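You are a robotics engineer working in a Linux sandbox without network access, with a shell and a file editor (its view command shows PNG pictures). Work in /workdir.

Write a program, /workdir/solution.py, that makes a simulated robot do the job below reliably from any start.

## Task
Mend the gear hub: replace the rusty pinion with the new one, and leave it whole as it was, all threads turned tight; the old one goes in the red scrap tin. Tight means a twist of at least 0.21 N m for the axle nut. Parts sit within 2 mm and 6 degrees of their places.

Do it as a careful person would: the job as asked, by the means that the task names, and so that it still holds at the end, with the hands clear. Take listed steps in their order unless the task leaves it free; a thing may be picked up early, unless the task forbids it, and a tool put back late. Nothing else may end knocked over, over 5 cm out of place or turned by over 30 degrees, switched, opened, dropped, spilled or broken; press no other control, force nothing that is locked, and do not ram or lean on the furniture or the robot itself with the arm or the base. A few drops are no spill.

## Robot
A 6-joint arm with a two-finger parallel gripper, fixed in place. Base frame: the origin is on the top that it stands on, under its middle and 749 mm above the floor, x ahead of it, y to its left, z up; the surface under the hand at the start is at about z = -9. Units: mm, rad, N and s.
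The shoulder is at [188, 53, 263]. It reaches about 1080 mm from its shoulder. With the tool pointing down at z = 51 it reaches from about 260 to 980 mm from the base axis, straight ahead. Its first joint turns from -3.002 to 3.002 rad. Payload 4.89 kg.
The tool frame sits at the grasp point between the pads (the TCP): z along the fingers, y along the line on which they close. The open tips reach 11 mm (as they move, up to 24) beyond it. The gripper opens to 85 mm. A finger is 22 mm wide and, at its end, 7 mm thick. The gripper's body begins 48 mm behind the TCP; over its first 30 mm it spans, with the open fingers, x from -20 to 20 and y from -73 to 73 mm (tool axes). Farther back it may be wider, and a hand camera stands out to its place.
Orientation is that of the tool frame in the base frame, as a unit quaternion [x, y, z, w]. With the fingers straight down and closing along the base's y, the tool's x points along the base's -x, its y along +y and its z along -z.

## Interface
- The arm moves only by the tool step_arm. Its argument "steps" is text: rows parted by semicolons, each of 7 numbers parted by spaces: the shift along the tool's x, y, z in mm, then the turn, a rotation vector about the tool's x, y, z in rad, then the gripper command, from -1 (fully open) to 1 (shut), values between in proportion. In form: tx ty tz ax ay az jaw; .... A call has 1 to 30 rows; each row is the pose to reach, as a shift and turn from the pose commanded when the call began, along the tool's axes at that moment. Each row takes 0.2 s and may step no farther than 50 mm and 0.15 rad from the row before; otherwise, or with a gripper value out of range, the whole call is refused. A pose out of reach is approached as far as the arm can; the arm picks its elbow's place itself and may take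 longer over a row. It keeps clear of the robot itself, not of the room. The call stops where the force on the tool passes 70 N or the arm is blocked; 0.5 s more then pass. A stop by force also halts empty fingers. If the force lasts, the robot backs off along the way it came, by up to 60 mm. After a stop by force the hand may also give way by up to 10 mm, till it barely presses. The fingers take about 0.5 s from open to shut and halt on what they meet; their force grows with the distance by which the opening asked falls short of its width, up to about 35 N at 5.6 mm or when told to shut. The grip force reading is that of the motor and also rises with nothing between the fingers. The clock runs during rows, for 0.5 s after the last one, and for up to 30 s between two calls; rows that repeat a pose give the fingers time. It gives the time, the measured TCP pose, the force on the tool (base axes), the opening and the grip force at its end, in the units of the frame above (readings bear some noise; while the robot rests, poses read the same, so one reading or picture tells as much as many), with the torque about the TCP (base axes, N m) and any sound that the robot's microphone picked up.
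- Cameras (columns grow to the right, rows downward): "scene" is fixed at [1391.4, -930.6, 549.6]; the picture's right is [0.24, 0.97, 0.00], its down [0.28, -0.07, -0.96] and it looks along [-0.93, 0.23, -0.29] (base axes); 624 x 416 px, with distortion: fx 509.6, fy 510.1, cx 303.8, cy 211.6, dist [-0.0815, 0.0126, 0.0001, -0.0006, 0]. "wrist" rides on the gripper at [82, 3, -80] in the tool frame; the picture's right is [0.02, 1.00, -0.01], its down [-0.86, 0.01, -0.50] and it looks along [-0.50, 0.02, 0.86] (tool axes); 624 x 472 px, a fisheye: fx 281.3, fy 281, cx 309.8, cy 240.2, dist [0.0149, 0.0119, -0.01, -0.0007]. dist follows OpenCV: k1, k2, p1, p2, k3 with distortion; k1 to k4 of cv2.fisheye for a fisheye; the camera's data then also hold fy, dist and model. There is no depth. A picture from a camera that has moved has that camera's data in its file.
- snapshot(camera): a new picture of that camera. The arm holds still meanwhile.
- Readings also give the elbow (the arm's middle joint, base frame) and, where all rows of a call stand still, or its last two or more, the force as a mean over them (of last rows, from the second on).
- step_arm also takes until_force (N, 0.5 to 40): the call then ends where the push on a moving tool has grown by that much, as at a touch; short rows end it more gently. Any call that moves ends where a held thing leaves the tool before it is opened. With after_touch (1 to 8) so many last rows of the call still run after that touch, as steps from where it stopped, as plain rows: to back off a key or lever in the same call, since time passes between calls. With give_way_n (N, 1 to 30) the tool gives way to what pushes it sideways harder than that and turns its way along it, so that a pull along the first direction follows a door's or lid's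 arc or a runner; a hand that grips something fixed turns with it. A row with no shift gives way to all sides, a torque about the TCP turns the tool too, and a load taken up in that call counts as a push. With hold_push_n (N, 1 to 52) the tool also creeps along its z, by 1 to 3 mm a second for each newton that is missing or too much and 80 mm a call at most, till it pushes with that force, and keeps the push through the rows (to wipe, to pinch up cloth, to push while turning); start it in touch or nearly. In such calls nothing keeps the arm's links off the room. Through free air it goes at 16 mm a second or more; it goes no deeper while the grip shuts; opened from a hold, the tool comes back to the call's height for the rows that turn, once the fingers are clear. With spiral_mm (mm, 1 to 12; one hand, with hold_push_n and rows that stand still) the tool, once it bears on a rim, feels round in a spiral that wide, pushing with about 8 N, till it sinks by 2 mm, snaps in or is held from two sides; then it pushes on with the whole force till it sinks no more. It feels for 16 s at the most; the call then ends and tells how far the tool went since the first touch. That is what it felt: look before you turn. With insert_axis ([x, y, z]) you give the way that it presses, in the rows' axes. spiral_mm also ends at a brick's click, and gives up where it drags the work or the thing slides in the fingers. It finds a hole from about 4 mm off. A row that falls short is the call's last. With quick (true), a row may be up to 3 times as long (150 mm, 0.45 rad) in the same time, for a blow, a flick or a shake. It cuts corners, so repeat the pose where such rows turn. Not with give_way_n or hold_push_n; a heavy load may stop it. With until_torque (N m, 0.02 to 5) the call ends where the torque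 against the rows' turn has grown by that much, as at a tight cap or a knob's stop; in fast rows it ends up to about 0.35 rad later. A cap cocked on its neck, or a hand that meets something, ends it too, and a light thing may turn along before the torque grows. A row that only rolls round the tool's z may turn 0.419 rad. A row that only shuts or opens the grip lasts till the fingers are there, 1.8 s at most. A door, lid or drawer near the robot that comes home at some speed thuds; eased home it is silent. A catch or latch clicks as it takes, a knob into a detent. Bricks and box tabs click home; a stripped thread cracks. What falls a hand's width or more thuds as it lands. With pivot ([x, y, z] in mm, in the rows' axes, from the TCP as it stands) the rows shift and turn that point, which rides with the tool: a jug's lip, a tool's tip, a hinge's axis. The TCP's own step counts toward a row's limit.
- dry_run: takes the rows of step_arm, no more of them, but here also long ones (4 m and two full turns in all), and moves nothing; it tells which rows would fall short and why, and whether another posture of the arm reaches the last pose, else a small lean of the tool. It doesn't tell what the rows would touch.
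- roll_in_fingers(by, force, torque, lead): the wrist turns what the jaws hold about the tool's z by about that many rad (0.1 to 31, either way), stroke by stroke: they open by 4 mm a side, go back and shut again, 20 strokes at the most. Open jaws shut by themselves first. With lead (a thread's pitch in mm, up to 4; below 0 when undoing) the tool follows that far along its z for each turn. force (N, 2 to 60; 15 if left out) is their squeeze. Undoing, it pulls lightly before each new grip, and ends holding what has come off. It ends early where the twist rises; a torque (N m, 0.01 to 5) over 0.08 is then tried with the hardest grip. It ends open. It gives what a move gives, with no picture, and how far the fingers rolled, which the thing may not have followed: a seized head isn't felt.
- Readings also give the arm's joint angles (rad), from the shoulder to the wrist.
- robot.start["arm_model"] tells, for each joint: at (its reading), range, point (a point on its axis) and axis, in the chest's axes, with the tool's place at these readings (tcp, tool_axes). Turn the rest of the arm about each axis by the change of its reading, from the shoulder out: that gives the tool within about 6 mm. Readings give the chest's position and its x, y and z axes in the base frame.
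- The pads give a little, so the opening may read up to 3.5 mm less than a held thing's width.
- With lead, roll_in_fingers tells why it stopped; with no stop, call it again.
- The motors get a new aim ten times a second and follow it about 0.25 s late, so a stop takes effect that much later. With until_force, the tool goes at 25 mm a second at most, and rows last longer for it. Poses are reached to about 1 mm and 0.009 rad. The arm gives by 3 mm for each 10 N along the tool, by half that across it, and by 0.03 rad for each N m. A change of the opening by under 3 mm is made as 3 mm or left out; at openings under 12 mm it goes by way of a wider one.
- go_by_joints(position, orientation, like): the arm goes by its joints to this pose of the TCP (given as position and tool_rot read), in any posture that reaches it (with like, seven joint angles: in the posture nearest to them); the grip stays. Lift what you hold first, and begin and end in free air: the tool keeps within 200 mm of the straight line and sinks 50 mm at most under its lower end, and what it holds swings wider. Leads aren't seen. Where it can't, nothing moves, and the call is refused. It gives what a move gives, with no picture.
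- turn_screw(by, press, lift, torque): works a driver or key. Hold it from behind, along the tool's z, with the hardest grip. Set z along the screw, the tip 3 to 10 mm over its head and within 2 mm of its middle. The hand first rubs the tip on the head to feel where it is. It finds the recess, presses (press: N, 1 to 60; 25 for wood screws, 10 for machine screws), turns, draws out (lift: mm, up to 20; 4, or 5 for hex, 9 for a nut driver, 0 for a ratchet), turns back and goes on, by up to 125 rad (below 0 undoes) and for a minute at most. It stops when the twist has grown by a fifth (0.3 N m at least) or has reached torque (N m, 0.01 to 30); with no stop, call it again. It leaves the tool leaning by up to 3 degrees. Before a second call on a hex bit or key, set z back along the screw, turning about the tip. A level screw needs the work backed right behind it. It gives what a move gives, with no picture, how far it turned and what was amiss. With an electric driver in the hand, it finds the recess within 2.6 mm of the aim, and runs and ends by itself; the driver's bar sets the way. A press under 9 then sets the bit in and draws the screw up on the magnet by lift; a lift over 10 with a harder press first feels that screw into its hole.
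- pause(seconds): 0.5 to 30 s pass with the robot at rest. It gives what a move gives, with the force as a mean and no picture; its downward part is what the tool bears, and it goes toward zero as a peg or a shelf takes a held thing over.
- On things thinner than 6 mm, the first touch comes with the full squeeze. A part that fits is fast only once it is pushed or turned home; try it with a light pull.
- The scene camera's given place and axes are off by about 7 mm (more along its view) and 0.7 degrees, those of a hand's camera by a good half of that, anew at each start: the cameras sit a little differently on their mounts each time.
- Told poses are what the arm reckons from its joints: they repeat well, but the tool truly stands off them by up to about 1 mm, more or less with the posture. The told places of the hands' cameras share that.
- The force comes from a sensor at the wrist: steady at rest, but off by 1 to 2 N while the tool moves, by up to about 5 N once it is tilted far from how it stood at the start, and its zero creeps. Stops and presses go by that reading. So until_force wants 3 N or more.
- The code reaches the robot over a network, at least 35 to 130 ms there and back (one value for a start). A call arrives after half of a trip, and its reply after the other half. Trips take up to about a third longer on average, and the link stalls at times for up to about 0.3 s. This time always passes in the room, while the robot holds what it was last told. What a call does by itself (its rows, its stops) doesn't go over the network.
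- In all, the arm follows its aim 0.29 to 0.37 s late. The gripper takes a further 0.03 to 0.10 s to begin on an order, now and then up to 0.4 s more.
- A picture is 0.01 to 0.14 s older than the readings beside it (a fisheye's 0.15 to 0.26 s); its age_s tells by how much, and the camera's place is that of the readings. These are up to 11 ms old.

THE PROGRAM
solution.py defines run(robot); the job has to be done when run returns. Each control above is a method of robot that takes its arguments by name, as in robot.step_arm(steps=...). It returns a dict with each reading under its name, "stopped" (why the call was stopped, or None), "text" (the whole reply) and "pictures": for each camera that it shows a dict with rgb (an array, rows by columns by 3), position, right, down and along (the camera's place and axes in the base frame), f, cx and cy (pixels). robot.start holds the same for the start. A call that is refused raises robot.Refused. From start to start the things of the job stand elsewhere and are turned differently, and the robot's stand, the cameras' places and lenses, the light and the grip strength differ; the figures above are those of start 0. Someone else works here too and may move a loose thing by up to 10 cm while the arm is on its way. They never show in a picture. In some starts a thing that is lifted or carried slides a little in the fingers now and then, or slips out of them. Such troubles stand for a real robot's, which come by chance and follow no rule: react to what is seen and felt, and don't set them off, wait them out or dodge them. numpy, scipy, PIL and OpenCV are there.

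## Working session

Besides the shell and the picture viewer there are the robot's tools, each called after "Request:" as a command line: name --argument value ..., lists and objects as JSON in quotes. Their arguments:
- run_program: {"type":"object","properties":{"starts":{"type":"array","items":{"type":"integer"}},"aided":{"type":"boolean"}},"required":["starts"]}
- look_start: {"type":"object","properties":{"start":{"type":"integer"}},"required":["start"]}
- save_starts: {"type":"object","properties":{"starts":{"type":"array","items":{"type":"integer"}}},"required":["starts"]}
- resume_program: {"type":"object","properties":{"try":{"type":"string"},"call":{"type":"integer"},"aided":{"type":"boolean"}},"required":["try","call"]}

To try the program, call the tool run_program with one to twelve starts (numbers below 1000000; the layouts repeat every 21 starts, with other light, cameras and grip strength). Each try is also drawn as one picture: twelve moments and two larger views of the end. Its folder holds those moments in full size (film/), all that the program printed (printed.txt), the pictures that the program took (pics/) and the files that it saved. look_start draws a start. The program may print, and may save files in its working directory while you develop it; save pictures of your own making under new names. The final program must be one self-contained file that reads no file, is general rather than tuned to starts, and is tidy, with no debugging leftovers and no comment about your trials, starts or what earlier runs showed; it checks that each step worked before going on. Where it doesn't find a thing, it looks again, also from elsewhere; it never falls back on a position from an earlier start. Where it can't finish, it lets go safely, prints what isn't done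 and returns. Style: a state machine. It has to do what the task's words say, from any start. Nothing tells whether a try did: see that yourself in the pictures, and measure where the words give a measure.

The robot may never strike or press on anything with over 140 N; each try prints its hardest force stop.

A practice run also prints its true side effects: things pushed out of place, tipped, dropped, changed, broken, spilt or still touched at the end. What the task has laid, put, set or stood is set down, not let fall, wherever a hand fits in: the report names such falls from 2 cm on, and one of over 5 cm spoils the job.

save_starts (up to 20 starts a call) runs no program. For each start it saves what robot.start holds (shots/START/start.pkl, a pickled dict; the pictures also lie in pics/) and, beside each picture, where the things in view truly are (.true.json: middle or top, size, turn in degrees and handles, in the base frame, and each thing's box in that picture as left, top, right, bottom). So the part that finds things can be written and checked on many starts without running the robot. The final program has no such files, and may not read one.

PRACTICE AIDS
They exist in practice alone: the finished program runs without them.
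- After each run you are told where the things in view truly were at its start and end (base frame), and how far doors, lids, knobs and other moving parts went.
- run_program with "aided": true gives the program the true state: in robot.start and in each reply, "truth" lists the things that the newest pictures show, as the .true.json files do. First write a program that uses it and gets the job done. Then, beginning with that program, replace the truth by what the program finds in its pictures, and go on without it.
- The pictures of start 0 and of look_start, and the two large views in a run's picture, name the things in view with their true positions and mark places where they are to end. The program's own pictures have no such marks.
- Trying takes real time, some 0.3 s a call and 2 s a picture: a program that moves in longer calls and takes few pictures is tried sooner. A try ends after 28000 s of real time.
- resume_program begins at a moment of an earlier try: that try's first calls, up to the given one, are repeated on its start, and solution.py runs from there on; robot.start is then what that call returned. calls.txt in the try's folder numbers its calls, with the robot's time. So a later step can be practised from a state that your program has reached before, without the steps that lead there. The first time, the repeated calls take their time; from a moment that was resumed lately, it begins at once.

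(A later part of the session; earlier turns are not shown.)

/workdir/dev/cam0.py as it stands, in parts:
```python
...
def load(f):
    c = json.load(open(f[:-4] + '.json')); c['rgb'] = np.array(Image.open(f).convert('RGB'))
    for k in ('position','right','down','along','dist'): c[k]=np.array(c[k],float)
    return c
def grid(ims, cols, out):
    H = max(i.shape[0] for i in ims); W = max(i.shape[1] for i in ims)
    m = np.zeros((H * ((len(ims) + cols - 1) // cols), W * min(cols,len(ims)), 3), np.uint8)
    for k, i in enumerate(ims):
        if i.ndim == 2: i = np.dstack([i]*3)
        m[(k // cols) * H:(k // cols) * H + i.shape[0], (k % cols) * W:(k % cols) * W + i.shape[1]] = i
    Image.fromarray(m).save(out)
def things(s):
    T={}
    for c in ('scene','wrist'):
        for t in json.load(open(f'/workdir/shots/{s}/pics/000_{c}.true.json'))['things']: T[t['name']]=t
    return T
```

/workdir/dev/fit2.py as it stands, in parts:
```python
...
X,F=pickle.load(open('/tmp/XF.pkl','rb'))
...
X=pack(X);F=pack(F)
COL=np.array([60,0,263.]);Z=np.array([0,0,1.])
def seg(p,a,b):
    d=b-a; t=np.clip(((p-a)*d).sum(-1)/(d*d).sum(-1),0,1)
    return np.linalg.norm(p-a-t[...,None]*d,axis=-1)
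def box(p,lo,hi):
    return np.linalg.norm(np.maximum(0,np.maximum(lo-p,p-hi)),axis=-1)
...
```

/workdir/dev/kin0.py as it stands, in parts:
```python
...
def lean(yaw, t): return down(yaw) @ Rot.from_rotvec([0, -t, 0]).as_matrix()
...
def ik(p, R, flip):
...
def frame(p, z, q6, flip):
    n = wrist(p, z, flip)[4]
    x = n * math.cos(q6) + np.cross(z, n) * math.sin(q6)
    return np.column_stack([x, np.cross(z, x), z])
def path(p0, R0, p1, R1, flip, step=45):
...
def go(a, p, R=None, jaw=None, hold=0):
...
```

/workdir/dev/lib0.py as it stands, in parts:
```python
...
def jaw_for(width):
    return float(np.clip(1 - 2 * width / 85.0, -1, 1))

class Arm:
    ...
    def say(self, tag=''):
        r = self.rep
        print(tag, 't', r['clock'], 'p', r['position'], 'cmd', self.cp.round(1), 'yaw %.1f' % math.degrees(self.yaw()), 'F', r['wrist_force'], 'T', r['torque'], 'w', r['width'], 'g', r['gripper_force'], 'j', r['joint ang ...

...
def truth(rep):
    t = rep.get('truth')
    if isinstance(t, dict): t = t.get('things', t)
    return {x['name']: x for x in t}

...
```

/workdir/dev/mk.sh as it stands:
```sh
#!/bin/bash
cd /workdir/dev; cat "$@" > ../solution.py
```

```bash
cd /workdir/dev; cat > fit3.py <<'E'
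exec(open('fit2.py').read().split('P0=')[0])
P0=dict(px=-89,py=-168,x1=145,y0=-210,y1=125,z1=100,z0=78,rp=45,rc=80,rs=75,ru=55,sh=150,colz=275,
 q3=2.78,el=58,fa=48,w1=65,w3=60,fl=45,palm=50,cam=28,kn=30,tip=22,kny=45,knz=-60,camx=84,camz=-100,ell=28,tipz=5,palmz=-95,fal=0)
def terms(P,S):
    T=lambda v:S['p']+S['R']@np.array(v,float)
    l=S['l']; n=len(l); c=lambda v:np.tile(np.array(v,float),(n,1))
    pole=lambda p:np.hypot(p[:,0]-P['px'],p[:,1]-P['py'])-P['rp']
    plate=lambda p:box(p,np.array([-125,P['y0'],P['z0']]),np.array([P['x1'],P['y1'],P['z1']]))
    col=lambda p:seg(p,c([60,0,100]),c([60,0,P['colz']]))-P['rc']
    sh=lambda p:seg(p,COL+0*l,COL+P['sh']*l)-P['rs']
    ua=lambda p:seg(p,COL+138*l,S['el']+138*l)-P['ru']
    A=dict(w3=[S['w3']],fl=[T([0,0,-160])],palm=[T([0,0,P['palmz']])],cam=[T([P['camx'],3,P['camz']])],kn=[T([0,s*P['kny'],P['knz']]) for s in(1,-1)],tip=[T([0,s*20,P['tipz']]) for s in (1,-1)])
    out={'q3':(P['q3']-S['q'][:,3])*400,'el':pole(S['el']+P['ell']*l)-P['el'],'fa':np.min([pole(S['el']*t+S['w1']*(1-t)+P['fal']*l) for t in (0,.25,.5,.75)],0)-P['fa'],'w1':np.minimum(col(S['w1']),plate(S['w1']))-P['w1']}
    for a in A:
        for nb,b in dict(pole=pole,plate=plate,col=col,sh=sh,ua=ua).items(): out[a+'_'+nb]=np.min([b(p) for p in A[a]],0)-P[a]
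    return out
keys=list(P0)
def res(v):
    P=dict(zip(keys,v))
    a=np.min(list(terms(P,X).values()),0); f=np.min(list(terms(P,F).values()),0)
    return np.concatenate([a,np.minimum(f,0),(v-v0)*0.1])
v0=np.array([P0[k] for k in keys],float); sc=np.array([0.01 if k=='q3' else 5 for k in keys])
v=least_squares(res,v0,x_scale=sc,loss='soft_l1',f_scale=3,max_nfev=60).x
P=dict(zip(keys,v)); t=terms(P,X)
names=list(t); M=np.array([t[k] for k in names]); a=M.min(0); w=M.argmin(0)
print({k:float(round(x,2)) for k,x in P.items()})
for i,k in enumerate(names):
  if (w==i).any(): print(k,(w==i).sum(), a[w==i].mean().round(1), a[w==i].std().round(1), 'flip',((w==i)&(X['flip']<0)).sum())
print(np.percentile(a,[0,1,5,25,50,75,95,99,100]).round(1))
for i in np.argsort(a)[:12]: print(a[i].round(),names[w[i]],X['flip'][i],X['p'][i].round(),X['R'][i][:,2].round(2),X['q'][i].round(2), X['el'][i].round(),X['w1'][i].round())
E
python3 fit3.py
```

```text
{'px': -87.01, 'py': -167.82, 'x1': 141.28, 'y0': -206.52, 'y1': 123.09, 'z1': 99.99, 'z0': 61.75, 'rp': 53.38, 'rc': 77.74, 'rs': 75.98, 'ru': 55.3, 'sh': 142.3, 'colz': 271.44, 'q3': 2.78, 'el': 49.43, 'fa': 65.44, 'w1': 69.51, 'w3': 60.32, 'fl': 48.22, 'palm': 59.64, 'cam': 25.95, 'kn': 32.03, 'tip': 24.71, 'kny': 45.39, 'knz': -62.49, 'camx': 84.46, 'camz': -101.7, 'ell': 29.78, 'tipz': 7.33, 'palmz': -103.62, 'fal': 30.32}
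q3 224 0.1 2.0 flip 0
el 66 0.8 6.8 flip 47
fa 142 -1.5 7.8 flip 87
w1 107 0.3 2.8 flip 2
w3_sh 116 0.4 2.9 flip 116
w3_ua 21 0.2 2.3 flip 21
fl_plate 1 2.3 0.0 flip 1
fl_sh 1 -3.6 0.0 flip 1
palm_plate 24 -2.6 7.1 flip 22
palm_sh 42 1.2 6.4 flip 38
cam_plate 26 -0.8 2.8 flip 20
cam_col 5 7.3 3.9 flip 5
cam_sh 34 -1.1 6.7 flip 28
kn_plate 182 0.4 3.5 flip 138
kn_col 3 -5.3 7.6 flip 3
kn_sh 84 -1.0 4.7 flip 60
tip_plate 44 0.2 3.7 flip 35
tip_sh 1 7.2 0.0 flip 0
[-25.  -18.7  -6.7  -1.8  -0.1   1.9   6.7   9.6  54.5]
-25.0 fa -1 [ 179. -333.  153.] [ 0.39 -0.27 -0.88] [-2.    0.2   0.    2.26 -0.59 -1.08  1.77] [ 25. -77. 679.] [ -79. -302.  375.]
-25.0 fa -1 [ 109. -322.  168.] [ 0.15 -0.12 -0.98] [-2.    0.19  0.    2.15 -0.77 -1.38  1.8 ] [ 27. -72. 681.] [ -91. -329.  410.]
-25.0 fa -1 [ 258. -275.  221.] [ 0.7  -0.06 -0.71] [-2.    0.22  0.    2.3  -0.96 -0.85 -2.05] [ 21. -84. 678.] [ -74. -292.  360.]
-25.0 fa 1 [ -11. -475.  160.] [ 0.  0. -1.] [-2.    0.2   0.    2.16  2.36  1.57  1.44] [ 25. -77. 680.] [ -91. -328.  402.]
-24.0 fa 1 [ 126. -469.  157.] [ 0.5  -0.11 -0.86] [-2.    0.19  0.    2.27  2.33  1.04  1.32] [ 27. -71. 681.] [ -76. -297.  377.]
-24.0 cam_sh -1 [211. -87. 144.] [-0.12  0.07 -0.99] [-1.23  0.05  0.    2.45 -0.74 -1.66  2.43] [ 68. -21. 687.] [ 147. -242.  373.]
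-23.0 fa -1 [  86. -264.  156.] [ 0.  0. -1.] [-2.    0.14  0.    2.25 -0.75 -1.57  1.77] [ 35. -55. 684.] [ -78. -298.  398.]
-22.0 fa -1 [  70. -275.  205.] [-0.04  0.01 -1.  ] [-2.    0.08  0.    2.15 -0.91 -1.61 -1.78] [ 46. -30. 687.] [ -84. -311.  448.]
-20.0 fa -1 [  93. -257.  141.] [ 0.  0. -1.] [-1.99  0.16  0.    2.28 -0.7  -1.57  2.69] [ 32. -63. 682.] [ -70. -294.  383.]
-19.0 fa -1 [ 196. -232.  183.] [ 0.42  0.11 -0.9 ] [-1.98  0.18  0.    2.29 -0.95 -1.22 -2.28] [ 29. -71. 681.] [ -67. -293.  372.]
-19.0 cam_sh -1 [247.  44. 176.] [ 0.  0. -1.] [-0.54 -0.12  0.    2.44 -0.82 -1.57  2.26] [ 18.  26. 685.] [ 263. -123.  418.]
-19.0 kn_sh -1 [142. 130. 247.] [ 0.14 -0.12 -0.98] [ 0.36 -0.38  0.    2.38 -1.04 -1.74 -2.08] [-86. -55. 658.] [247.  70. 494.]
```

```bash
cd /workdir/dev; cat > body0.py <<'E'
LO = np.array([-2.9, -1.6, -1, 0.15, -1.12, -2.9, -3.0]); HI = np.array([2.9, 1.9, 1, 2.78, 4.7, 2.9, 3.0])
def seg(p,a,b):
    d=b-a; t=np.clip((p-a)@d/(d@d),0,1)
    return np.linalg.norm(p-a-t[:,None]*d,axis=-1)
HAND=np.array([[0,0,-242,60],[0,0,-160,48],[0,0,-104,58],[84,3,-102,26],[0,45,-62,32],[0,-45,-62,32],[0,20,7,25],[0,-20,7,25.]])
def room(p,R,flip):
    q=ik(p,R,flip)
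    lim=min((q-LO).min(),(HI-q).min())*400
    q1,q2,_,q3=q[:4]
    d=np.array([math.cos(q1),math.sin(q1),0]); l=np.cross(Z,d)
    el=COL+L1*(d*math.sin(q2)+Z*math.cos(q2)); w1=el+L2*(d*math.sin(q2+q3)+Z*math.cos(q2+q3))
    S=np.vstack([p+HAND[:,:3]@R.T,w1]); r=np.append(HAND[:,3],69)
    plate=np.linalg.norm(np.maximum(0,np.maximum([-125,-206,62]-S,S-[141,123,100])),axis=1)
    col=seg(S,COL-163*Z,COL+8*Z)-78
    a=(np.minimum(plate,col)-r).min()
    b=(np.minimum(seg(S,COL,COL+142*l)-76,seg(S,COL+138*l,el+138*l)-55)-r)[:-1].min()
    S=np.vstack([S[:-1],np.linspace(el,w1,6)]); r=np.append(r[:-1],[36]*6)
    c=(np.hypot(S[:,0]+87,S[:,1]+168)-50-r).min()
    return min(lim,a,b,c)
E
cat > /tmp/t.py <<'E'
import sys; sys.path.insert(0,'/workdir/dev')
for f in ('lib0','kin0','body0'): exec(open(f'/workdir/dev/{f}.py').read())
from cam0 import things
for s in range(20):
    T=things(s); c=np.array(T['new pinion']['centre']); out=[]
    for flip in (1,-1):
        for t in (0,11,-11,-20,-30,-40,-50,-60):
            L=[]
            for y in range(0,360,10):
                R=lean(math.radians(y),math.radians(t))
                tipc=c+[0,0,-8+3+11*abs(math.sin(math.radians(t)))]
                p=tipc-R[:,2]*(24-5*abs(t)/45)
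                L.append(room(p,R,flip))
            L=np.array(L); out.append('%d:%d/%d'%(t,L.max(),(L>6).sum()) if L.max()>0 else '-')
        out.append('|')
    print(s,c[:2],' '.join(out))
E
python3 /tmp/t.py
```

```text
0 [  40. -396.] - 11:12/9 -11:12/9 -20:34/13 -30:63/15 -40:88/13 -50:108/14 -60:132/15 | 0:2/0 11:43/19 -11:43/17 -20:77/19 -30:112/17 -40:122/16 -50:124/13 -60:113/11 |
1 [  84. -243.] - 11:4/0 -11:4/0 -20:15/3 -30:28/4 -40:30/6 -50:34/6 -60:35/8 | - 11:0/0 -11:0/0 -20:25/5 -30:34/6 -40:33/6 -50:25/3 -60:9/1 |
2 [ 246. -110.] - - - -20:31/10 -30:84/15 -40:96/18 -50:97/18 -60:97/19 | 0:33/34 11:74/23 -11:48/22 -20:66/20 -30:84/19 -40:96/17 -50:90/15 -60:84/10 |
3 [184. -93.] - - - - -30:13/3 -40:40/8 -50:41/10 -60:42/12 | - 11:14/3 -11:7/1 -20:26/7 -30:39/9 -40:40/11 -50:41/11 -60:42/11 |
4 [216. 226.] - 11:49/14 -11:49/16 -20:84/18 -30:105/20 -40:117/21 -50:118/22 -60:119/22 | 0:72/34 11:96/32 -11:76/34 -20:88/30 -30:102/25 -40:99/24 -50:97/18 -60:92/13 |
5 [ 288. -173.] 0:2/0 11:61/16 -11:61/18 -20:104/20 -30:122/21 -40:136/22 -50:137/22 -60:138/22 | 0:91/34 11:115/34 -11:88/34 -20:100/34 -30:119/25 -40:126/23 -50:123/15 -60:120/11 |
6 [  52. -269.] - 11:1/0 -11:1/0 -20:14/4 -30:32/5 -40:42/7 -50:47/8 -60:51/9 | - - - -20:26/7 -30:51/8 -40:46/11 -50:36/6 -60:26/2 |
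7 [ -11. -388.] - - - -20:6/2 -30:35/10 -40:63/10 -50:83/11 -60:107/16 | - 11:14/9 -11:14/8 -20:48/14 -30:83/16 -40:111/16 -50:116/12 -60:118/12 |
8 [ 736. -457.] 0:336/34 11:344/34 -11:344/34 -20:344/34 -30:335/26 -40:306/22 -50:295/20 -60:295/19 | - - - -20:9/1 -30:176/9 -40:254/11 -50:285/12 -60:313/12 |
9 [463. 594.] 0:353/34 11:362/34 -11:369/34 -20:371/34 -30:371/34 -40:370/34 -50:366/28 -60:360/24 | - 11:53/7 -11:55/9 -20:166/13 -30:248/15 -40:273/15 -50:291/15 -60:307/15 |
10 [ 225. -264.] 0:31/33 11:70/22 -11:60/24 -20:70/23 -30:82/21 -40:94/20 -50:95/19 -60:96/18 | 0:47/33 11:70/30 -11:54/34 -20:65/32 -30:80/25 -40:84/19 -50:82/15 -60:79/11 |
11 [  48. -224.] - - - - -30:4/0 -40:17/2 -50:26/3 -60:28/5 | - - - - -30:23/4 -40:28/5 -50:26/3 -60:5/0 |
12 [ 219. -216.] - 11:42/9 -11:37/11 -20:53/14 -30:65/16 -40:71/16 -50:72/18 -60:72/18 | 0:28/29 11:50/19 -11:37/23 -20:53/17 -30:65/17 -40:71/16 -50:66/11 -60:64/8 |
13 [  -5. -346.] - - - -20:2/0 -30:29/8 -40:60/9 -50:79/11 -60:94/13 | - - - -20:30/12 -30:70/18 -40:95/15 -50:86/13 -60:82/9 |
14 [427. 634.] 0:356/35 11:363/34 -11:370/35 -20:372/35 -30:371/35 -40:370/35 -50:367/26 -60:357/22 | - 11:24/5 -11:30/6 -20:145/12 -30:244/14 -40:272/14 -50:291/14 -60:308/14 |
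15 [  89. -260.] - 11:12/2 -11:12/2 -20:24/4 -30:35/6 -40:40/7 -50:43/8 -60:47/9 | - 11:13/2 -11:13/2 -20:31/6 -30:44/6 -40:39/9 -50:31/5 -60:13/1 |
16 [  38. -416.] - 11:13/10 -11:13/10 -20:34/14 -30:64/15 -40:91/15 -50:114/15 -60:132/16 | 0:9/34 11:49/21 -11:49/19 -20:82/21 -30:111/15 -40:141/14 -50:133/13 -60:121/13 |
17 [254. 170.] - 11:30/8 -11:30/11 -20:75/17 -30:98/19 -40:114/20 -50:115/21 -60:115/22 | 0:67/35 11:90/32 -11:73/33 -20:83/26 -30:97/24 -40:92/22 -50:83/17 -60:73/13 |
18 [202. 225.] - 11:39/12 -11:39/14 -20:76/17 -30:97/19 -40:111/20 -50:112/22 -60:112/23 | 0:63/34 11:87/32 -11:70/34 -20:81/27 -30:94/24 -40:94/23 -50:92/18 -60:86/14 |
19 [ 150. -230.] - - - -20:14/10 -30:31/13 -40:32/14 -50:34/15 -60:34/15 | - - - -20:14/8 -30:31/10 -40:32/11 -50:27/9 -60:25/5 |
```

```bash
cd /workdir/dev; cat > /tmp/t.py <<'E'
import sys; sys.path.insert(0,'/workdir/dev')
for f in ('lib0','kin0','body0'): exec(open(f'/workdir/dev/{f}.py').read())
from cam0 import things
print(cv2.__version__)
for s in range(20):
    T=things(s); h=T['hub holder']; c=np.array(h['centre']); sc=h['size'][0]/150; tz=h['foot_top_z'][0]
    st=pickle.load(open(f'/workdir/shots/{s}/start.pkl','rb')); p0=np.array(st['position'])
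    def mn(xy,z,flip=1):
        p=np.array([xy[0],xy[1],z]); return int(min(room(p,frame(p,-Z,q,flip),flip) for q in np.linspace(-2.7,2.7,10)))
    seats=[]
    for flip in (1,-1):
      for k in (30,150,270):
        u=math.radians(h['yaw']+k); b=[]
        for y,t in ((u,.19),(u+math.pi,-.19)):
            R=lean(y,t); p=np.array([c[0]+19.8*math.cos(u),c[1]+19.8*math.sin(u),tz+42.5*sc])-24*R[:,2]
            b.append(room(p,R,flip))
        seats.append(int(max(b)))
    print(s,'start',mn(p0,340),'hub',[mn(c,z) for z in (85,125,170,340,400)],'flip',[mn(c,z,-1) for z in (85,125,170,230)],'seats',seats)
E
python3 /tmp/t.py
```

```text
4.12.0
0 start 114 hub [41, 40, 41, 44, 43] flip [53, 24, -10, -59] seats [19, 54, 73, 59, -50, 97]
1 start 107 hub [35, 51, 76, 119, 119] flip [104, 97, 94, 50] seats [56, 90, -51, 97, 147, 63]
2 start 119 hub [109, 119, 119, 119, 119] flip [119, 119, 95, 34] seats [140, 156, 27, 140, 146, 122]
3 start 119 hub [42, 57, 82, 119, 119] flip [115, 104, 101, 49] seats [71, 92, -44, 133, 149, 67]
4 start 119 hub [119, 119, 119, 44, 34] flip [119, 119, 81, 23] seats [101, 216, 114, 160, 78, 171]
5 start 119 hub [119, 119, 119, 119, 119] flip [119, 100, 61, 6] seats [162, 216, 133, 155, 57, 183]
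6 start 62 hub [33, 49, 75, 102, 102] flip [58, 79, 92, 50] seats [7, 107, -16, 45, 109, 56]
7 start 18 hub [81, 76, 77, 78, 79] flip [66, 36, 2, -47] seats [76, 73, 119, 108, 9, 26]
8 start 106 hub [119, 119, 119, 119, 119] flip [-44, -71, -80, -28] seats [232, 178, 205, -74, 106, -27]
9 start 119 hub [119, 119, 119, 119, 119] flip [-2, -29, -63, -73] seats [365, 328, 297, -51, 56, 90]
10 start 119 hub [119, 119, 119, 119, 119] flip [119, 92, 53, 0] seats [135, 180, 170, 182, 37, 189]
11 start 119 hub [67, 81, 103, 119, 119] flip [119, 119, 110, 44] seats [53, 136, 6, 119, 142, 107]
12 start 119 hub [109, 119, 119, 119, 118] flip [119, 119, 95, 34] seats [88, 182, 59, 148, 102, 142]
13 start 4 hub [68, 68, 70, 70, 72] flip [102, 82, 44, -7] seats [42, 78, 91, 63, 21, 127]
14 start 79 hub [119, 119, 119, 119, 119] flip [63, 34, 0, -49] seats [347, 235, 269, -37, 165, 90]
15 start 101 hub [88, 88, 88, 88, 88] flip [110, 100, 78, 21] seats [62, 106, 87, 84, 85, 109]
16 start 119 hub [84, 80, 81, 82, 84] flip [71, 41, 6, -43] seats [60, 107, 110, 105, -33, 147]
17 start 119 hub [119, 119, 119, 69, 58] flip [119, 110, 69, 13] seats [98, 229, 179, 164, 71, 164]
18 start 84 hub [119, 119, 119, 114, 103] flip [119, 86, 48, -4] seats [151, 279, 204, 188, 30, 160]
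19 start 108 hub [16, 34, 61, 119, 119] flip [90, 78, 74, 52] seats [-8, 89, -37, 83, 142, 73]
```

```bash
cd /workdir/dev; cat > e13.py <<'E'
import time
def run(robot):
    a = Arm(robot); out = []; T = {}
    def snap(tag):
        time.sleep(0.3); c = a.snap(); t = truth(a.srep); T.update(t)
        out.append(dict(tag=tag, cam=c, p=a.p.copy(), R=a.R.copy(), truth=t, w=a.w))
    def at(xy, z, q):
        p = np.array([xy[0], xy[1], z]); ok = go(a, p, frame(p, -Z, q, 1))
        if not ok: a.say('short')
    try:
        T.update(truth(robot.start))
        for k in ('scene', 'wrist'): out.append(dict(tag='start_' + k, cam=robot.start['pictures'][k], p=a.p.copy(), R=a.R.copy(), truth=dict(T), w=a.w))
        rng = np.random.default_rng(int(abs(a.p[0] * 10)))
        go(a, [*a.cp[:2], 350]); xy = a.cp[:2].copy()
        for q in (2.1, 0, -2.1): at(xy, 350, q); snap('first')
        H = np.array(T['hub holder']['centre'][:2]); xy = H + rng.normal(0, 12, 2)
        for i in range(8): at(xy, 350 + 50 * (i % 2), (i - 3.5) * math.pi / 4); snap('survey')
        H = np.array(T['hub holder']['centre'][:2]); top = T['hub holder']['foot_top_z'][1]
        xy = H + rng.normal(0, 2, 2)
        a.jaw = jaw_for(60)
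        for q in (2.1, 0, -2.1): at(xy, top + 45, q); snap('calib')
        go(a, a.cp - 75 * a.cR[:, 0]); snap('calib')
        c = np.array(T['new pinion']['centre']); best = None
        for t in (11, -20, -30, -40, -50):
            L = []
            for y in range(0, 360, 10):
                R = lean(math.radians(y), math.radians(t)); p = c - R[:, 2] * 22
                L.append((min(room(p, R, 1), room(p - 50 * R[:, 2], R, 1), 60) - 3 * abs(ik(p, R, 1)[6]), y))
            if max(L)[0] > 8: break
        R = lean(math.radians(max(L)[1]), math.radians(t)); p = c - R[:, 2] * 72
        a.jaw = jaw_for(34)
        go(a, [*a.cp[:2], 190]); go(a, [*p[:2], 190] - 40 * R[:, 2] * [1, 1, 0], R); a.say('over'); go(a, p); a.say('dish %d' % t); snap('dish')
    finally:
        pickle.dump(out, open('data.pkl', 'wb'))
E
./mk.sh lib0.py kin0.py body0.py e13.py
```

```text
(no output)
```

Request:
run_program --starts '[0,1,2,3,4,6,7,8,9,11,14,19]' --aided true

```text
start 0: the program ran to its end; ended at 55 s after 35 calls; force stops 0; side effects: none; picture: runs/016_start0/film.png
truly, at the start (base frame, mm): hub holder middle [128.0, -559.0, 53.0], turned 106.0 degrees; new pinion middle [40.0, -396.0, 3.0], turned -83.0 degrees; hub shell middle [128.0, -559.0, 49.0], turned 106.0 degrees; sprocket middle [128.0, -559.0, 90.0], turned 106.0 degrees; axle nut middle [128.0, -559.0, 103.0], turned -88.0 degrees; hub scrap top [292.0, -665.0, -5.0], turned 111.0 degrees; red scrap tin middle [292.0, -665.0, 6.0], turned 111.0 degrees
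truly, at the end (base frame, mm): hub holder middle [128.0, -559.0, 53.0], turned 106.0 degrees; new pinion middle [40.0, -396.0, 3.0], turned -83.0 degrees; hub shell middle [128.0, -559.0, 49.0], turned 106.0 degrees; sprocket middle [128.0, -559.0, 90.0], turned 106.0 degrees; axle nut middle [128.0, -559.0, 103.0], turned -88.0 degrees; hub scrap top [292.0, -665.0, -5.0], turned 111.0 degrees; green spares dish middle [46.0, -389.0, -4.0], turned 113.0 degrees; red scrap tin middle [292.0, -665.0, 6.0], turned 111.0 degrees; orange t-shirt middle [-245.0, -194.0, 27.0], its own corners (two of the hem, then the upper outer ends) [[-188.0, -158.0, -7.0], [-231.0, -209.0, -8.0], [-304.0, -157.0, 12.0], [-165.0, -200.0, -8.0]], the middle of its top edge [-341.0, -230.0, -8.0], 15% lying open
over t 53.4 p [60.9, -399.1, 189.9] cmd [  61.  -399.7  190. ] yaw -10.0 F [0.3, -0.1, 0.2] T [0.01, 0.04, 0.0] w 34.6 g 0.1 j -1.791 1.525 
dish 11 t 54.7 p [53.5, -397.9, 74.1] cmd [  53.5 -398.4   73.7] yaw -10.1 F [0.0, 0.5, 0.9] T [-0.07, -0.01, 0.02] w 34.6 g 0.2 j -1.81 1.506

start 1: the program ran to its end; ended at 55 s after 35 calls; force stops 0; side effects: none; picture: runs/016_start1/film.png
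truly, at the start (base frame, mm): hub holder middle [322.0, -155.0, 57.0], turned -138.0 degrees; new pinion middle [84.0, -243.0, 9.0], turned -60.0 degrees; hub shell middle [322.0, -155.0, 53.0], turned -138.0 degrees; sprocket middle [322.0, -155.0, 93.0], turned -138.0 degrees; axle nut middle [322.0, -155.0, 105.0], turned 20.0 degrees; hub scrap top [541.0, -159.0, 1.0], turned -174.0 degrees; green spares dish middle [96.0, -242.0, 3.0], turned 166.0 degrees; orange half middle [416.0, -701.0, 179.0], turned -122.0 degrees
truly, at the end (base frame, mm): hub holder middle [322.0, -155.0, 57.0], turned -138.0 degrees; new pinion middle [84.0, -243.0, 9.0], turned -60.0 degrees; hub shell middle [322.0, -155.0, 53.0], turned -138.0 degrees; sprocket carrier middle [322.0, -155.0, 85.0], turned -138.0 degrees; sprocket middle [322.0, -155.0, 93.0], turned -138.0 degrees; axle nut middle [322.0, -155.0, 105.0], turned 20.0 degrees; hub scrap top [541.0, -159.0, 1.0], turned -174.0 degrees; green spares dish middle [96.0, -242.0, 3.0], turned 166.0 degrees; orange t-shirt middle [-189.0, -319.0, 33.0], its own corners (two of the hem, then the upper outer ends) [[-181.0, -253.0, -1.0], [-169.0, -318.0, -2.0], [-256.0, -341.0, 18.0], [-134.0, -262.0, -2.0]], the middle of its top edge [-223.0, -416.0, -2.0], 15% lying open
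over t 53.4 p [97.4, -278.7, 189.7] cmd [  97.1 -279.   190. ] yaw 109.8 F [0.3, -1.5, -1.3] T [0.28, 0.03, -0.05] w 34.3 g 0.0 j -1.768 -0.517 
dish -20 t 54.8 p [92.2, -265.8, 76.9] cmd [  92.4 -266.1   76.7] yaw 109.9 F [-0.4, -1.5, -0.7] T [0.23, -0.07, -0.06] w 34.3 g 0.1 j -1.791 -0.538

start 2: the program ran to its end; ended at 53 s after 35 calls; force stops 0; side effects: none; picture: runs/016_start2/film.png
truly, at the start (base frame, mm): hub holder middle [430.0, -61.0, 59.0], turned -108.0 degrees; new pinion middle [246.0, -110.0, 6.0], turned -29.0 degrees; hub shell middle [430.0, -61.0, 54.0], turned -108.0 degrees; sprocket carrier middle [430.0, -61.0, 88.0], turned -108.0 degrees; sprocket middle [430.0, -61.0, 96.0], turned -108.0 degrees; axle nut middle [430.0, -61.0, 110.0], turned -12.0 degrees; hub scrap top [592.0, 89.0, -2.0], turned -152.0 degrees; reamer middle [479.0, -613.0, 328.0], turned to 0.0 degrees (shut 0.0, open 360.0); citrus press middle [484.0, -610.0, 282.0], turned 120.0 degrees; press arm middle [445.0, -632.0, 550.0], turned to 74.7 degrees (shut 0.0, open 75.0); orange half middle [718.0, -397.0, 176.0], turned -95.0 degrees; orange dish middle [736.0, -428.0, 162.0], turned -60.0 degrees; orange half middle [755.0, -460.0, 176.0], turned -25.0 degrees; drinking glass middle [752.0, -604.0, 204.0], turned -60.0 degrees
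truly, at the end (base frame, mm): hub holder middle [430.0, -61.0, 59.0], turned -108.0 degrees; new pinion middle [246.0, -110.0, 6.0], turned -29.0 degrees; hub shell middle [430.0, -61.0, 54.0], turned -108.0 degrees; sprocket carrier middle [430.0, -61.0, 88.0], turned -108.0 degrees; sprocket middle [430.0, -61.0, 96.0], turned -108.0 degrees; axle nut middle [430.0, -61.0, 110.0], turned -12.0 degrees; hub scrap top [592.0, 89.0, -2.0], turned -152.0 degrees; green spares dish middle [238.0, -105.0, 0.0], turned -162.0 degrees; orange t-shirt middle [4.0, -332.0, 31.0], its own corners (two of the hem, then the upper outer ends) [[-19.0, -269.0, -4.0], [22.0, -322.0, -5.0], [-45.0, -382.0, 15.0], [27.0, -256.0, -5.0]], the middle of its top edge [19.0, -434.0, -5.0], 15% lying open; red scrap tin middle [592.0, 89.0, 9.0], turned -152.0 degrees
truly, parts that move: reamer turns from 0 (shut) to 360 (open) degrees: 0 at the start, 0 to 0 on the way, 0 at the end; press arm turns from 0 (shut) to 75 (open) degrees: 74.7 at the start, 74.7 to 74.7 on the way, 74.7 at the end; timer start button slides from 0 (shut) to 3 (open) mm: -0 at the start, -0 to -0 on the way, -0 at the end
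over t 51.6 p [275.3, -134.7, 189.8] cmd [ 275.3 -134.6  190. ] yaw 140.1 F [1.6, 1.5, 0.7] T [-0.21, 0.17, 0.1] w 34.3 g 0.0 j -1.002 -0.288 
dish -20 t 53.0 p [265.1, -126.2, 73.4] cmd [ 264.9 -125.8   73.7] yaw 140.2 F [1.0, 1.0, 0.8] T [-0.15, 0.1, 0.06] w 34.3 g 0.1 j -1.014 -0.3

start 3: the program ran to its end; ended at 53 s after 35 calls; force stops 0; side effects: none; picture: runs/016_start3/film.png
truly, at the start (base frame, mm): hub holder middle [371.0, -13.0, 61.0], turned -104.0 degrees; new pinion middle [184.0, -93.0, 9.0], turned 41.0 degrees; hub shell middle [371.0, -13.0, 56.0], turned -104.0 degrees; sprocket middle [371.0, -13.0, 99.0], turned -104.0 degrees; axle nut middle [371.0, -13.0, 112.0], turned -14.0 degrees; hub scrap top [275.0, 211.0, 0.0], turned -92.0 degrees; leaflet middle [702.0, 97.0, 126.0], turned -150.0 degrees; red scrap tin middle [275.0, 211.0, 11.0], turned -92.0 degrees
truly, at the end (base frame, mm): hub holder middle [371.0, -13.0, 61.0], turned -104.0 degrees; new pinion middle [184.0, -93.0, 9.0], turned 41.0 degrees; hub shell middle [371.0, -13.0, 56.0], turned -104.0 degrees; sprocket carrier middle [371.0, -13.0, 90.0], turned -104.0 degrees; sprocket middle [371.0, -13.0, 99.0], turned -104.0 degrees; axle nut middle [371.0, -13.0, 112.0], turned -14.0 degrees; hub scrap top [275.0, 211.0, 0.0], turned -92.0 degrees; green spares dish middle [176.0, -107.0, 2.0], turned -122.0 degrees; red scrap tin middle [275.0, 211.0, 11.0], turned -92.0 degrees; orange t-shirt middle [-21.0, -364.0, 33.0], its own corners (two of the hem, then the upper outer ends) [[-57.0, -307.0, -2.0], [-6.0, -350.0, -2.0], [-59.0, -423.0, 18.0], [-15.0, -285.0, -2.0]], the middle of its top edge [15.0, -460.0, -2.0], 15%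 lying open
over t 51.6 p [226.4, -128.7, 190.3] cmd [ 226.9 -129.   190. ] yaw 140.2 F [-1.3, -0.5, 1.2] T [0.0, -0.24, -0.1] w 34.4 g 0.1 j -1.091 -0.347 
dish -30 t 53.0 p [210.7, -116.1, 71.7] cmd [ 211.6 -116.1   71.4] yaw 139.9 F [-2.3, -1.1, 1.1] T [0.06, -0.37, -0.16] w 34.4 g 0.0 j -1.117 -0.367

start 4: the program ran to its end; ended at 56 s after 36 calls; force stops 0; side effects: none; picture: runs/016_start4/film.png
truly, at the start (base frame, mm): hub holder middle [151.0, 398.0, 55.0], turned -78.0 degrees; new pinion middle [216.0, 226.0, 6.0], turned -161.0 degrees; hub shell middle [151.0, 398.0, 51.0], turned -78.0 degrees; sprocket carrier middle [151.0, 398.0, 83.0], turned -78.0 degrees; sprocket middle [151.0, 398.0, 91.0], turned -78.0 degrees; axle nut middle [151.0, 398.0, 104.0], turned 140.0 degrees; hub scrap top [152.0, 649.0, -2.0], turned -108.0 degrees; reamer middle [756.0, 241.0, 329.0], turned to -0.0 degrees (shut 0.0, open 360.0); citrus press middle [755.0, 247.0, 283.0], turned -175.0 degrees; orange half middle [662.0, 550.0, 175.0], turned -30.0 degrees; green spares dish middle [210.0, 229.0, 0.0], turned -104.0 degrees; orange dish middle [701.0, 553.0, 162.0], turned 5.0 degrees; orange half middle [739.0, 556.0, 175.0], turned 40.0 degrees; orange t-shirt middle [298.0, -66.0, 31.0], its own corners (two of the hem, then the upper outer ends) [[231.0, -60.0, -4.0], [296.0, -46.0, -4.0], [322.0, -132.0, 15.0], [239.0, -13.0, -5.0]], the middle of its top edge [396.0, -97.0, -4.0], 15% lying open
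truly, at the end (base frame, mm): hub holder middle [151.0, 398.0, 55.0], turned -78.0 degrees; new pinion middle [216.0, 226.0, 6.0], turned -161.0 degrees; hub shell middle [151.0, 398.0, 51.0], turned -78.0 degrees; sprocket carrier middle [151.0, 398.0, 83.0], turned -78.0 degrees; sprocket middle [151.0, 398.0, 91.0], turned -78.0 degrees; axle nut middle [151.0, 398.0, 104.0], turned 140.0 degrees; green spares dish middle [210.0, 229.0, 0.0], turned -104.0 degrees; orange t-shirt middle [298.0, -66.0, 31.0], its own corners (two of the hem, then the upper outer ends) [[231.0, -60.0, -4.0], [296.0, -46.0, -4.0], [322.0, -132.0, 15.0], [239.0, -13.0, -5.0]], the middle of its top edge [396.0, -97.0, -4.0], 15% lying open; red scrap tin middle [152.0, 649.0, 8.0], turned -108.0 degrees
truly, parts that move: reamer turns from 0 (shut) to 360 (open) degrees: -0 at the start, -0 to -0 on the way, -0 at the end
over t 54.7 p [226.6, 245.0, 189.8] cmd [226.7 244.5 190. ] yaw 59.8 F [0.9, -0.1, 0.2] T [0.0, 0.12, 0.0] w 34.5 g 0.1 j 0.581 2.686 
dish 11 t 56.0 p [222.3, 237.7, 77.1] cmd [222.9 237.9  76.7] yaw 59.9 F [0.6, -0.3, 0.1] T [0.06, 0.08, 0.01] w 34.5 g 0.1 j 0.569 2.672

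start 6: the program ran to its end; ended at 54 s after 35 calls; force stops 0; side effects: none; picture: runs/016_start6/film.png
truly, at the start (base frame, mm): hub holder middle [262.0, -226.0, 63.0], turned 169.0 degrees; new pinion middle [52.0, -269.0, 11.0], turned -99.0 degrees; hub shell middle [262.0, -226.0, 58.0], turned 169.0 degrees; sprocket middle [262.0, -226.0, 100.0], turned 169.0 degrees; axle nut middle [262.0, -226.0, 112.0], turned 169.0 degrees; hub scrap top [475.0, -173.0, 3.0], turned 175.0 degrees; orange half middle [357.0, -708.0, 180.0], turned -122.0 degrees; reamer middle [48.0, -793.0, 325.0], turned to -0.0 degrees (shut 0.0, open 360.0); green spares dish middle [63.0, -252.0, 5.0], turned -147.0 degrees
truly, at the end (base frame, mm): hub holder middle [262.0, -226.0, 63.0], turned 169.0 degrees; new pinion middle [52.0, -269.0, 11.0], turned -99.0 degrees; hub shell middle [262.0, -226.0, 58.0], turned 169.0 degrees; sprocket carrier middle [262.0, -226.0, 92.0], turned 169.0 degrees; sprocket middle [262.0, -226.0, 100.0], turned 169.0 degrees; axle nut middle [262.0, -226.0, 112.0], turned 169.0 degrees; hub scrap top [475.0, -173.0, 3.0], turned 175.0 degrees; green spares dish middle [63.0, -252.0, 5.0], turned -147.0 degrees; orange t-shirt middle [-249.0, -328.0, 36.0], its own corners (two of the hem, then the upper outer ends) [[-241.0, -261.0, 1.0], [-229.0, -326.0, 0.0], [-316.0, -349.0, 20.0], [-195.0, -270.0, 0.0]], the middle of its top edge [-283.0, -425.0, 0.0], 15% lying open; red scrap tin middle [475.0, -173.0, 14.0], turned 175.0 degrees
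truly, parts that move: reamer turns from 0 (shut) to 360 (open) degrees: -0 at the start, -0 to -0 on the way, -0 at the end
over t 52.1 p [81.1, -293.8, 190.5] cmd [  81.3 -293.6  190. ] yaw 140.0 F [-0.3, 0.5, 0.4] T [-0.07, -0.05, 0.03] w 34.5 g 0.1 j -1.717 -0.991 
dish -20 t 53.4 p [70.6, -284.5, 79.5] cmd [  70.9 -284.8   78.7] yaw 140.1 F [-0.2, 0.3, 0.3] T [-0.05, -0.04, 0.03] w 34.5 g 0.0 j -1.752 -1.028

start 7: the program ran to its end; ended at 54 s after 35 calls; force stops 0; side effects: none; picture: runs/016_start7/film.png
truly, at the start (base frame, mm): hub holder middle [243.0, -515.0, 54.0], turned 78.0 degrees; new pinion middle [-11.0, -388.0, 6.0], turned 99.0 degrees; hub shell middle [243.0, -515.0, 50.0], turned 78.0 degrees; sprocket middle [243.0, -515.0, 89.0], turned 78.0 degrees; axle nut middle [243.0, -515.0, 100.0], turned -142.0 degrees; hub scrap top [258.0, -681.0, -2.0], turned 127.0 degrees; orange half middle [-190.0, -899.0, 176.0], turned -175.0 degrees; orange dish middle [-219.0, -923.0, 162.0], turned -140.0 degrees; orange half middle [-247.0, -947.0, 176.0], turned -105.0 degrees; leaflet middle [136.0, -870.0, 125.0], turned 128.0 degrees; drinking glass middle [-389.0, -969.0, 207.0], turned -140.0 degrees; citrus press middle [-443.0, -705.0, 291.0], turned 40.0 degrees; timer start button middle [-294.0, -1073.0, 179.0], slid to -0.0 (shut 0.0, open 3.0); kitchen timer middle [-330.0, -1070.0, 164.0], turned 30.0 degrees; ten second button middle [-319.0, -1088.0, 179.0], slid to -0.0 (shut 0.0, open 3.0); minute button middle [-344.0, -1103.0, 179.0], slid to -0.0 (shut 0.0, open 3.0)
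truly, at the end (base frame, mm): hub holder middle [243.0, -515.0, 54.0], turned 78.0 degrees; new pinion middle [-11.0, -388.0, 6.0], turned 99.0 degrees; hub shell middle [243.0, -515.0, 50.0], turned 78.0 degrees; sprocket middle [243.0, -515.0, 89.0], turned 78.0 degrees; axle nut middle [243.0, -515.0, 100.0], turned -142.0 degrees; hub scrap top [258.0, -681.0, -2.0], turned 127.0 degrees; green spares dish middle [4.0, -390.0, 0.0], turned 145.0 degrees; orange t-shirt middle [-254.0, -185.0, 31.0], its own corners (two of the hem, then the upper outer ends) [[-196.0, -152.0, -4.0], [-240.0, -201.0, -5.0], [-311.0, -146.0, 15.0], [-175.0, -194.0, -5.0]], the middle of its top edge [-351.0, -218.0, -5.0], 15% lying open; red scrap tin middle [258.0, -681.0, 8.0], turned 127.0 degrees
truly, parts that move: timer start button slides from 0 (shut) to 3 (open) mm: -0 at the start, -0 to -0 on the way, -0 at the end; ten second button slides from 0 (shut) to 3 (open) mm: -0 at the start, -0 to -0 on the way, -0 at the end; minute button slides from 0 (shut) to 3 (open) mm: -0 at the start, -0 to -0 on the way, -0 at the end; reamer turns from 0 (shut) to 360 (open) degrees: -0 at the start, -0 to -0 on the way, -0 at the end
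over t 52.2 p [45.7, -388.1, 190.7] cmd [  45. -388.  190.] yaw -180.0 F [0.2, 0.5, -2.1] T [-0.04, 0.19, -0.04] w 34.5 g 0.1 j -1.646 -1.656 
dish -30 t 53.5 p [25.2, -388.1, 68.5] cmd [  25.  -388.    68.4] yaw 179.9 F [-0.2, 1.0, -1.7] T [-0.11, 0.13, 0.01] w 34.5 g 0.0 j -1.698 -1.714

start 8: the program ran to its end; ended at 52 s after 35 calls; force stops 0; side effects: none; picture: runs/016_start8/film.png
truly, at the start (base frame, mm): hub holder middle [484.0, -507.0, 53.0], turned -8.0 degrees; new pinion middle [736.0, -457.0, 5.0], turned -109.0 degrees; hub shell middle [484.0, -507.0, 49.0], turned -8.0 degrees; sprocket middle [484.0, -507.0, 88.0], turned -8.0 degrees; axle nut middle [484.0, -507.0, 99.0], turned -8.0 degrees; hub scrap top [292.0, -395.0, -3.0], turned -2.0 degrees; leaflet middle [321.0, -184.0, 120.0], turned 4.0 degrees; red scrap tin middle [292.0, -395.0, 8.0], turned -2.0 degrees
truly, at the end (base frame, mm): hub holder middle [484.0, -507.0, 53.0], turned -8.0 degrees; new pinion middle [736.0, -457.0, 5.0], turned -109.0 degrees; hub shell middle [484.0, -507.0, 49.0], turned -8.0 degrees; sprocket middle [484.0, -507.0, 88.0], turned -8.0 degrees; axle nut middle [484.0, -507.0, 99.0], turned -8.0 degrees; hub scrap top [292.0, -395.0, -3.0], turned -2.0 degrees; green spares dish middle [716.0, -456.0, -1.0], turned 29.0 degrees; orange t-shirt middle [1004.0, -424.0, 30.0], its own corners (two of the hem, then the upper outer ends) [[981.0, -487.0, -5.0], [984.0, -421.0, -6.0], [1074.0, -418.0, 14.0], [937.0, -467.0, -6.0]], the middle of its top edge [1059.0, -337.0, -6.0], 15% lying open; red scrap tin middle [292.0, -395.0, 8.0], turned -2.0 degrees
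over t 50.2 p [719.9, -443.9, 190.3] cmd [ 719.6 -443.3  190. ] yaw 140.0 F [-0.6, 0.6, -0.9] T [-0.09, -0.09, 0.0] w 34.3 g 0.1 j -0.764 -0.065 
dish 11 t 51.4 p [726.0, -448.8, 75.5] cmd [ 725.5 -448.2   75.7] yaw 140.1 F [0.1, -0.8, -0.2] T [0.1, 0.03, 0.02] w 34.3 g 0.1 j -0.764 -0.066

start 9: the program ran to its end; ended at 48 s after 35 calls; force stops 0; side effects: none; picture: runs/016_start9/film.png
truly, at the start (base frame, mm): hub holder middle [258.0, 592.0, 54.0], turned 27.0 degrees; new pinion middle [463.0, 594.0, 2.0], turned -82.0 degrees; hub shell middle [258.0, 592.0, 50.0], turned 27.0 degrees; sprocket middle [258.0, 592.0, 92.0], turned 27.0 degrees; axle nut middle [258.0, 592.0, 104.0], turned 27.0 degrees; hub scrap top [330.0, 410.0, -6.0], turned -99.0 degrees; red scrap tin middle [330.0, 410.0, 5.0], turned -99.0 degrees; green spares dish middle [462.0, 573.0, -4.0], turned 62.0 degrees
truly, at the end (base frame, mm): hub holder middle [258.0, 592.0, 54.0], turned 27.0 degrees; new pinion middle [463.0, 594.0, 2.0], turned -82.0 degrees; hub shell middle [258.0, 592.0, 50.0], turned 27.0 degrees; hub scrap top [330.0, 410.0, -6.0], turned -99.0 degrees; green spares dish middle [462.0, 573.0, -4.0], turned 62.0 degrees; red scrap tin middle [330.0, 410.0, 5.0], turned -99.0 degrees; orange t-shirt middle [699.0, 843.0, 27.0], its own corners (two of the hem, then the upper outer ends) [[726.0, 782.0, -8.0], [682.0, 831.0, -9.0], [744.0, 896.0, 11.0], [682.0, 765.0, -9.0]], the middle of its top edge [677.0, 943.0, -9.0], 15% lying open
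over t 46.5 p [449.4, 577.7, 189.8] cmd [449.3 577.6 190. ] yaw -130.1 F [0.1, -0.4, 0.1] T [0.07, 0.03, 0.02] w 34.3 g 0.1 j 0.777 -0.093 
dish 11 t 47.7 p [454.1, 583.7, 72.3] cmd [454.2 583.5  72.7] yaw -129.9 F [-0.3, -0.8, 0.9] T [0.1, -0.02, 0.03] w 34.3 g 0.0 j 0.778 -0.094

start 11: the program ran to its end; ended at 56 s after 35 calls; force stops 0; side effects: none; picture: runs/016_start11/film.png
truly, at the start (base frame, mm): hub holder middle [349.0, -170.0, 53.0], turned -163.0 degrees; new pinion middle [48.0, -224.0, 4.0], turned -4.0 degrees; hub shell middle [349.0, -170.0, 49.0], turned -163.0 degrees; sprocket middle [349.0, -170.0, 88.0], turned -163.0 degrees; axle nut middle [349.0, -170.0, 100.0], turned -163.0 degrees; hub scrap top [506.0, -91.0, -4.0], turned -173.0 degrees; red scrap tin middle [506.0, -91.0, 7.0], turned -173.0 degrees; leaflet middle [676.0, -303.0, 119.0], turned -169.0 degrees
truly, at the end (base frame, mm): hub holder middle [349.0, -170.0, 53.0], turned -163.0 degrees; new pinion middle [48.0, -224.0, 4.0], turned -4.0 degrees; hub shell middle [349.0, -170.0, 49.0], turned -163.0 degrees; sprocket middle [349.0, -170.0, 88.0], turned -163.0 degrees; axle nut middle [349.0, -170.0, 100.0], turned -163.0 degrees; hub scrap top [506.0, -91.0, -4.0], turned -173.0 degrees; green spares dish middle [69.0, -213.0, -2.0], turned -118.0 degrees; orange t-shirt middle [-215.0, -316.0, 29.0], its own corners (two of the hem, then the upper outer ends) [[-214.0, -248.0, -6.0], [-194.0, -311.0, -6.0], [-278.0, -345.0, 13.0], [-167.0, -252.0, -7.0]], the middle of its top edge [-236.0, -416.0, -6.0], 15% lying open
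over t 53.7 p [71.8, -292.0, 190.2] cmd [  72.6 -291.7  190. ] yaw 109.7 F [2.0, -0.4, 0.6] T [-0.03, 0.22, 0.15] w 34.5 g 0.0 j -1.731 -0.401 
dish -40 t 55.1 p [63.8, -267.8, 59.8] cmd [  63.8 -267.5   59.2] yaw 109.7 F [2.0, -0.9, 0.5] T [0.02, 0.21, 0.16] w 34.5 g 0.1 j -1.759 -0.426

start 14: the program ran to its end; ended at 51 s after 35 calls; force stops 0; side effects: none; picture: runs/016_start14/film.png
truly, at the start (base frame, mm): hub holder middle [305.0, 492.0, 58.0], turned 46.0 degrees; new pinion middle [427.0, 634.0, 9.0], turned 130.0 degrees; hub shell middle [305.0, 492.0, 54.0], turned 46.0 degrees; sprocket middle [305.0, 492.0, 94.0], turned 46.0 degrees; axle nut middle [305.0, 492.0, 105.0], turned 46.0 degrees; hub scrap top [125.0, 369.0, 1.0], turned 23.0 degrees; red scrap tin middle [125.0, 369.0, 12.0], turned 23.0 degrees; leaflet middle [-140.0, 420.0, 127.0], turned 55.0 degrees; green spares dish middle [431.0, 656.0, 3.0], turned 43.0 degrees
truly, at the end (base frame, mm): hub holder middle [305.0, 492.0, 58.0], turned 46.0 degrees; new pinion middle [427.0, 634.0, 9.0], turned 130.0 degrees; hub shell middle [305.0, 492.0, 54.0], turned 46.0 degrees; sprocket middle [305.0, 492.0, 94.0], turned 46.0 degrees; axle nut middle [305.0, 492.0, 105.0], turned 46.0 degrees; green spares dish middle [431.0, 656.0, 3.0], turned 43.0 degrees; orange t-shirt middle [603.0, 913.0, 34.0], its own corners (two of the hem, then the upper outer ends) [[638.0, 856.0, -1.0], [588.0, 899.0, -1.0], [641.0, 972.0, 18.0], [596.0, 834.0, -1.0]], the middle of its top edge [568.0, 1009.0, -1.0], 15% lying open
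over t 49.1 p [413.1, 617.1, 189.2] cmd [413.3 617.6 190. ] yaw -130.2 F [-1.8, 0.4, 0.6] T [-0.07, -0.25, -0.04] w 34.4 g 0.0 j 0.862 -0.009 
dish 11 t 50.4 p [418.5, 623.3, 78.6] cmd [418.2 623.5  79.7] yaw -130.0 F [-1.9, 0.1, -0.5] T [-0.01, -0.29, -0.02] w 34.4 g 0.1 j 0.862 -0.01

start 19: the program ran to its end; ended at 58 s after 35 calls; force stops 0; side effects: none; picture: runs/016_start19/film.png
truly, at the start (base frame, mm): hub holder middle [341.0, -58.0, 61.0], turned -153.0 degrees; new pinion middle [150.0, -230.0, 7.0], turned 174.0 degrees; hub shell middle [341.0, -58.0, 56.0], turned -153.0 degrees; sprocket middle [341.0, -58.0, 100.0], turned -153.0 degrees; axle nut middle [341.0, -58.0, 112.0], turned -153.0 degrees; hub scrap top [527.0, -103.0, -1.0], turned -171.0 degrees; orange half middle [504.0, -623.0, 175.0], turned -112.0 degrees; orange dish middle [512.0, -660.0, 162.0], turned -77.0 degrees; reamer middle [214.0, -759.0, 318.0], turned to -0.0 degrees (shut 0.0, open 360.0); orange half middle [521.0, -698.0, 175.0], turned -42.0 degrees; green spares dish middle [170.0, -219.0, 0.0], turned 172.0 degrees; citrus press middle [220.0, -758.0, 275.0], turned 103.0 degrees
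truly, at the end (base frame, mm): hub holder middle [341.0, -58.0, 61.0], turned -153.0 degrees; new pinion middle [150.0, -230.0, 7.0], turned 174.0 degrees; hub shell middle [341.0, -58.0, 56.0], turned -153.0 degrees; sprocket middle [341.0, -58.0, 100.0], turned -153.0 degrees; axle nut middle [341.0, -58.0, 112.0], turned -153.0 degrees; hub scrap top [527.0, -103.0, -1.0], turned -171.0 degrees; green spares dish middle [170.0, -219.0, 0.0], turned 172.0 degrees; orange t-shirt middle [-158.0, -351.0, 31.0], its own corners (two of the hem, then the upper outer ends) [[-161.0, -284.0, -3.0], [-138.0, -346.0, -4.0], [-220.0, -384.0, 16.0], [-114.0, -285.0, -4.0]], the middle of its top edge [-174.0, -453.0, -4.0], 15% lying open; red scrap tin middle [527.0, -103.0, 9.0], turned -171.0 degrees
truly, parts that move: reamer turns from 0 (shut) to 360 (open) degrees: -0 at the start, -0 to -0 on the way, -0 at the end
over t 55.8 p [156.6, -267.8, 190.2] cmd [ 156.7 -267.7  190. ] yaw 100.1 F [-0.7, -1.3, 0.9] T [0.14, -0.11, -0.07] w 34.5 g 0.1 j -1.639 -0.23 
dish -20 t 57.1 p [154.0, -254.3, 74.6] cmd [ 154.3 -254.3   74.7] yaw 100.1 F [-0.4, -1.7, 0.8] T [0.19, -0.09, -0.07] w 34.5 g 0.1 j -1.646 -0.236
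```

```bash
cd /workdir/dev; python3 - <<'E'
from cam0 import *
D=pickle.load(open('../runs/016_start8/data.pkl','rb'))
ims=[cv2.resize(d['cam']['rgb'],None,fx=.66,fy=.66,interpolation=cv2.INTER_AREA) for d in D[2:]]
grid(ims,4,'/tmp/a.png')
E
```

```text
(no output)
```

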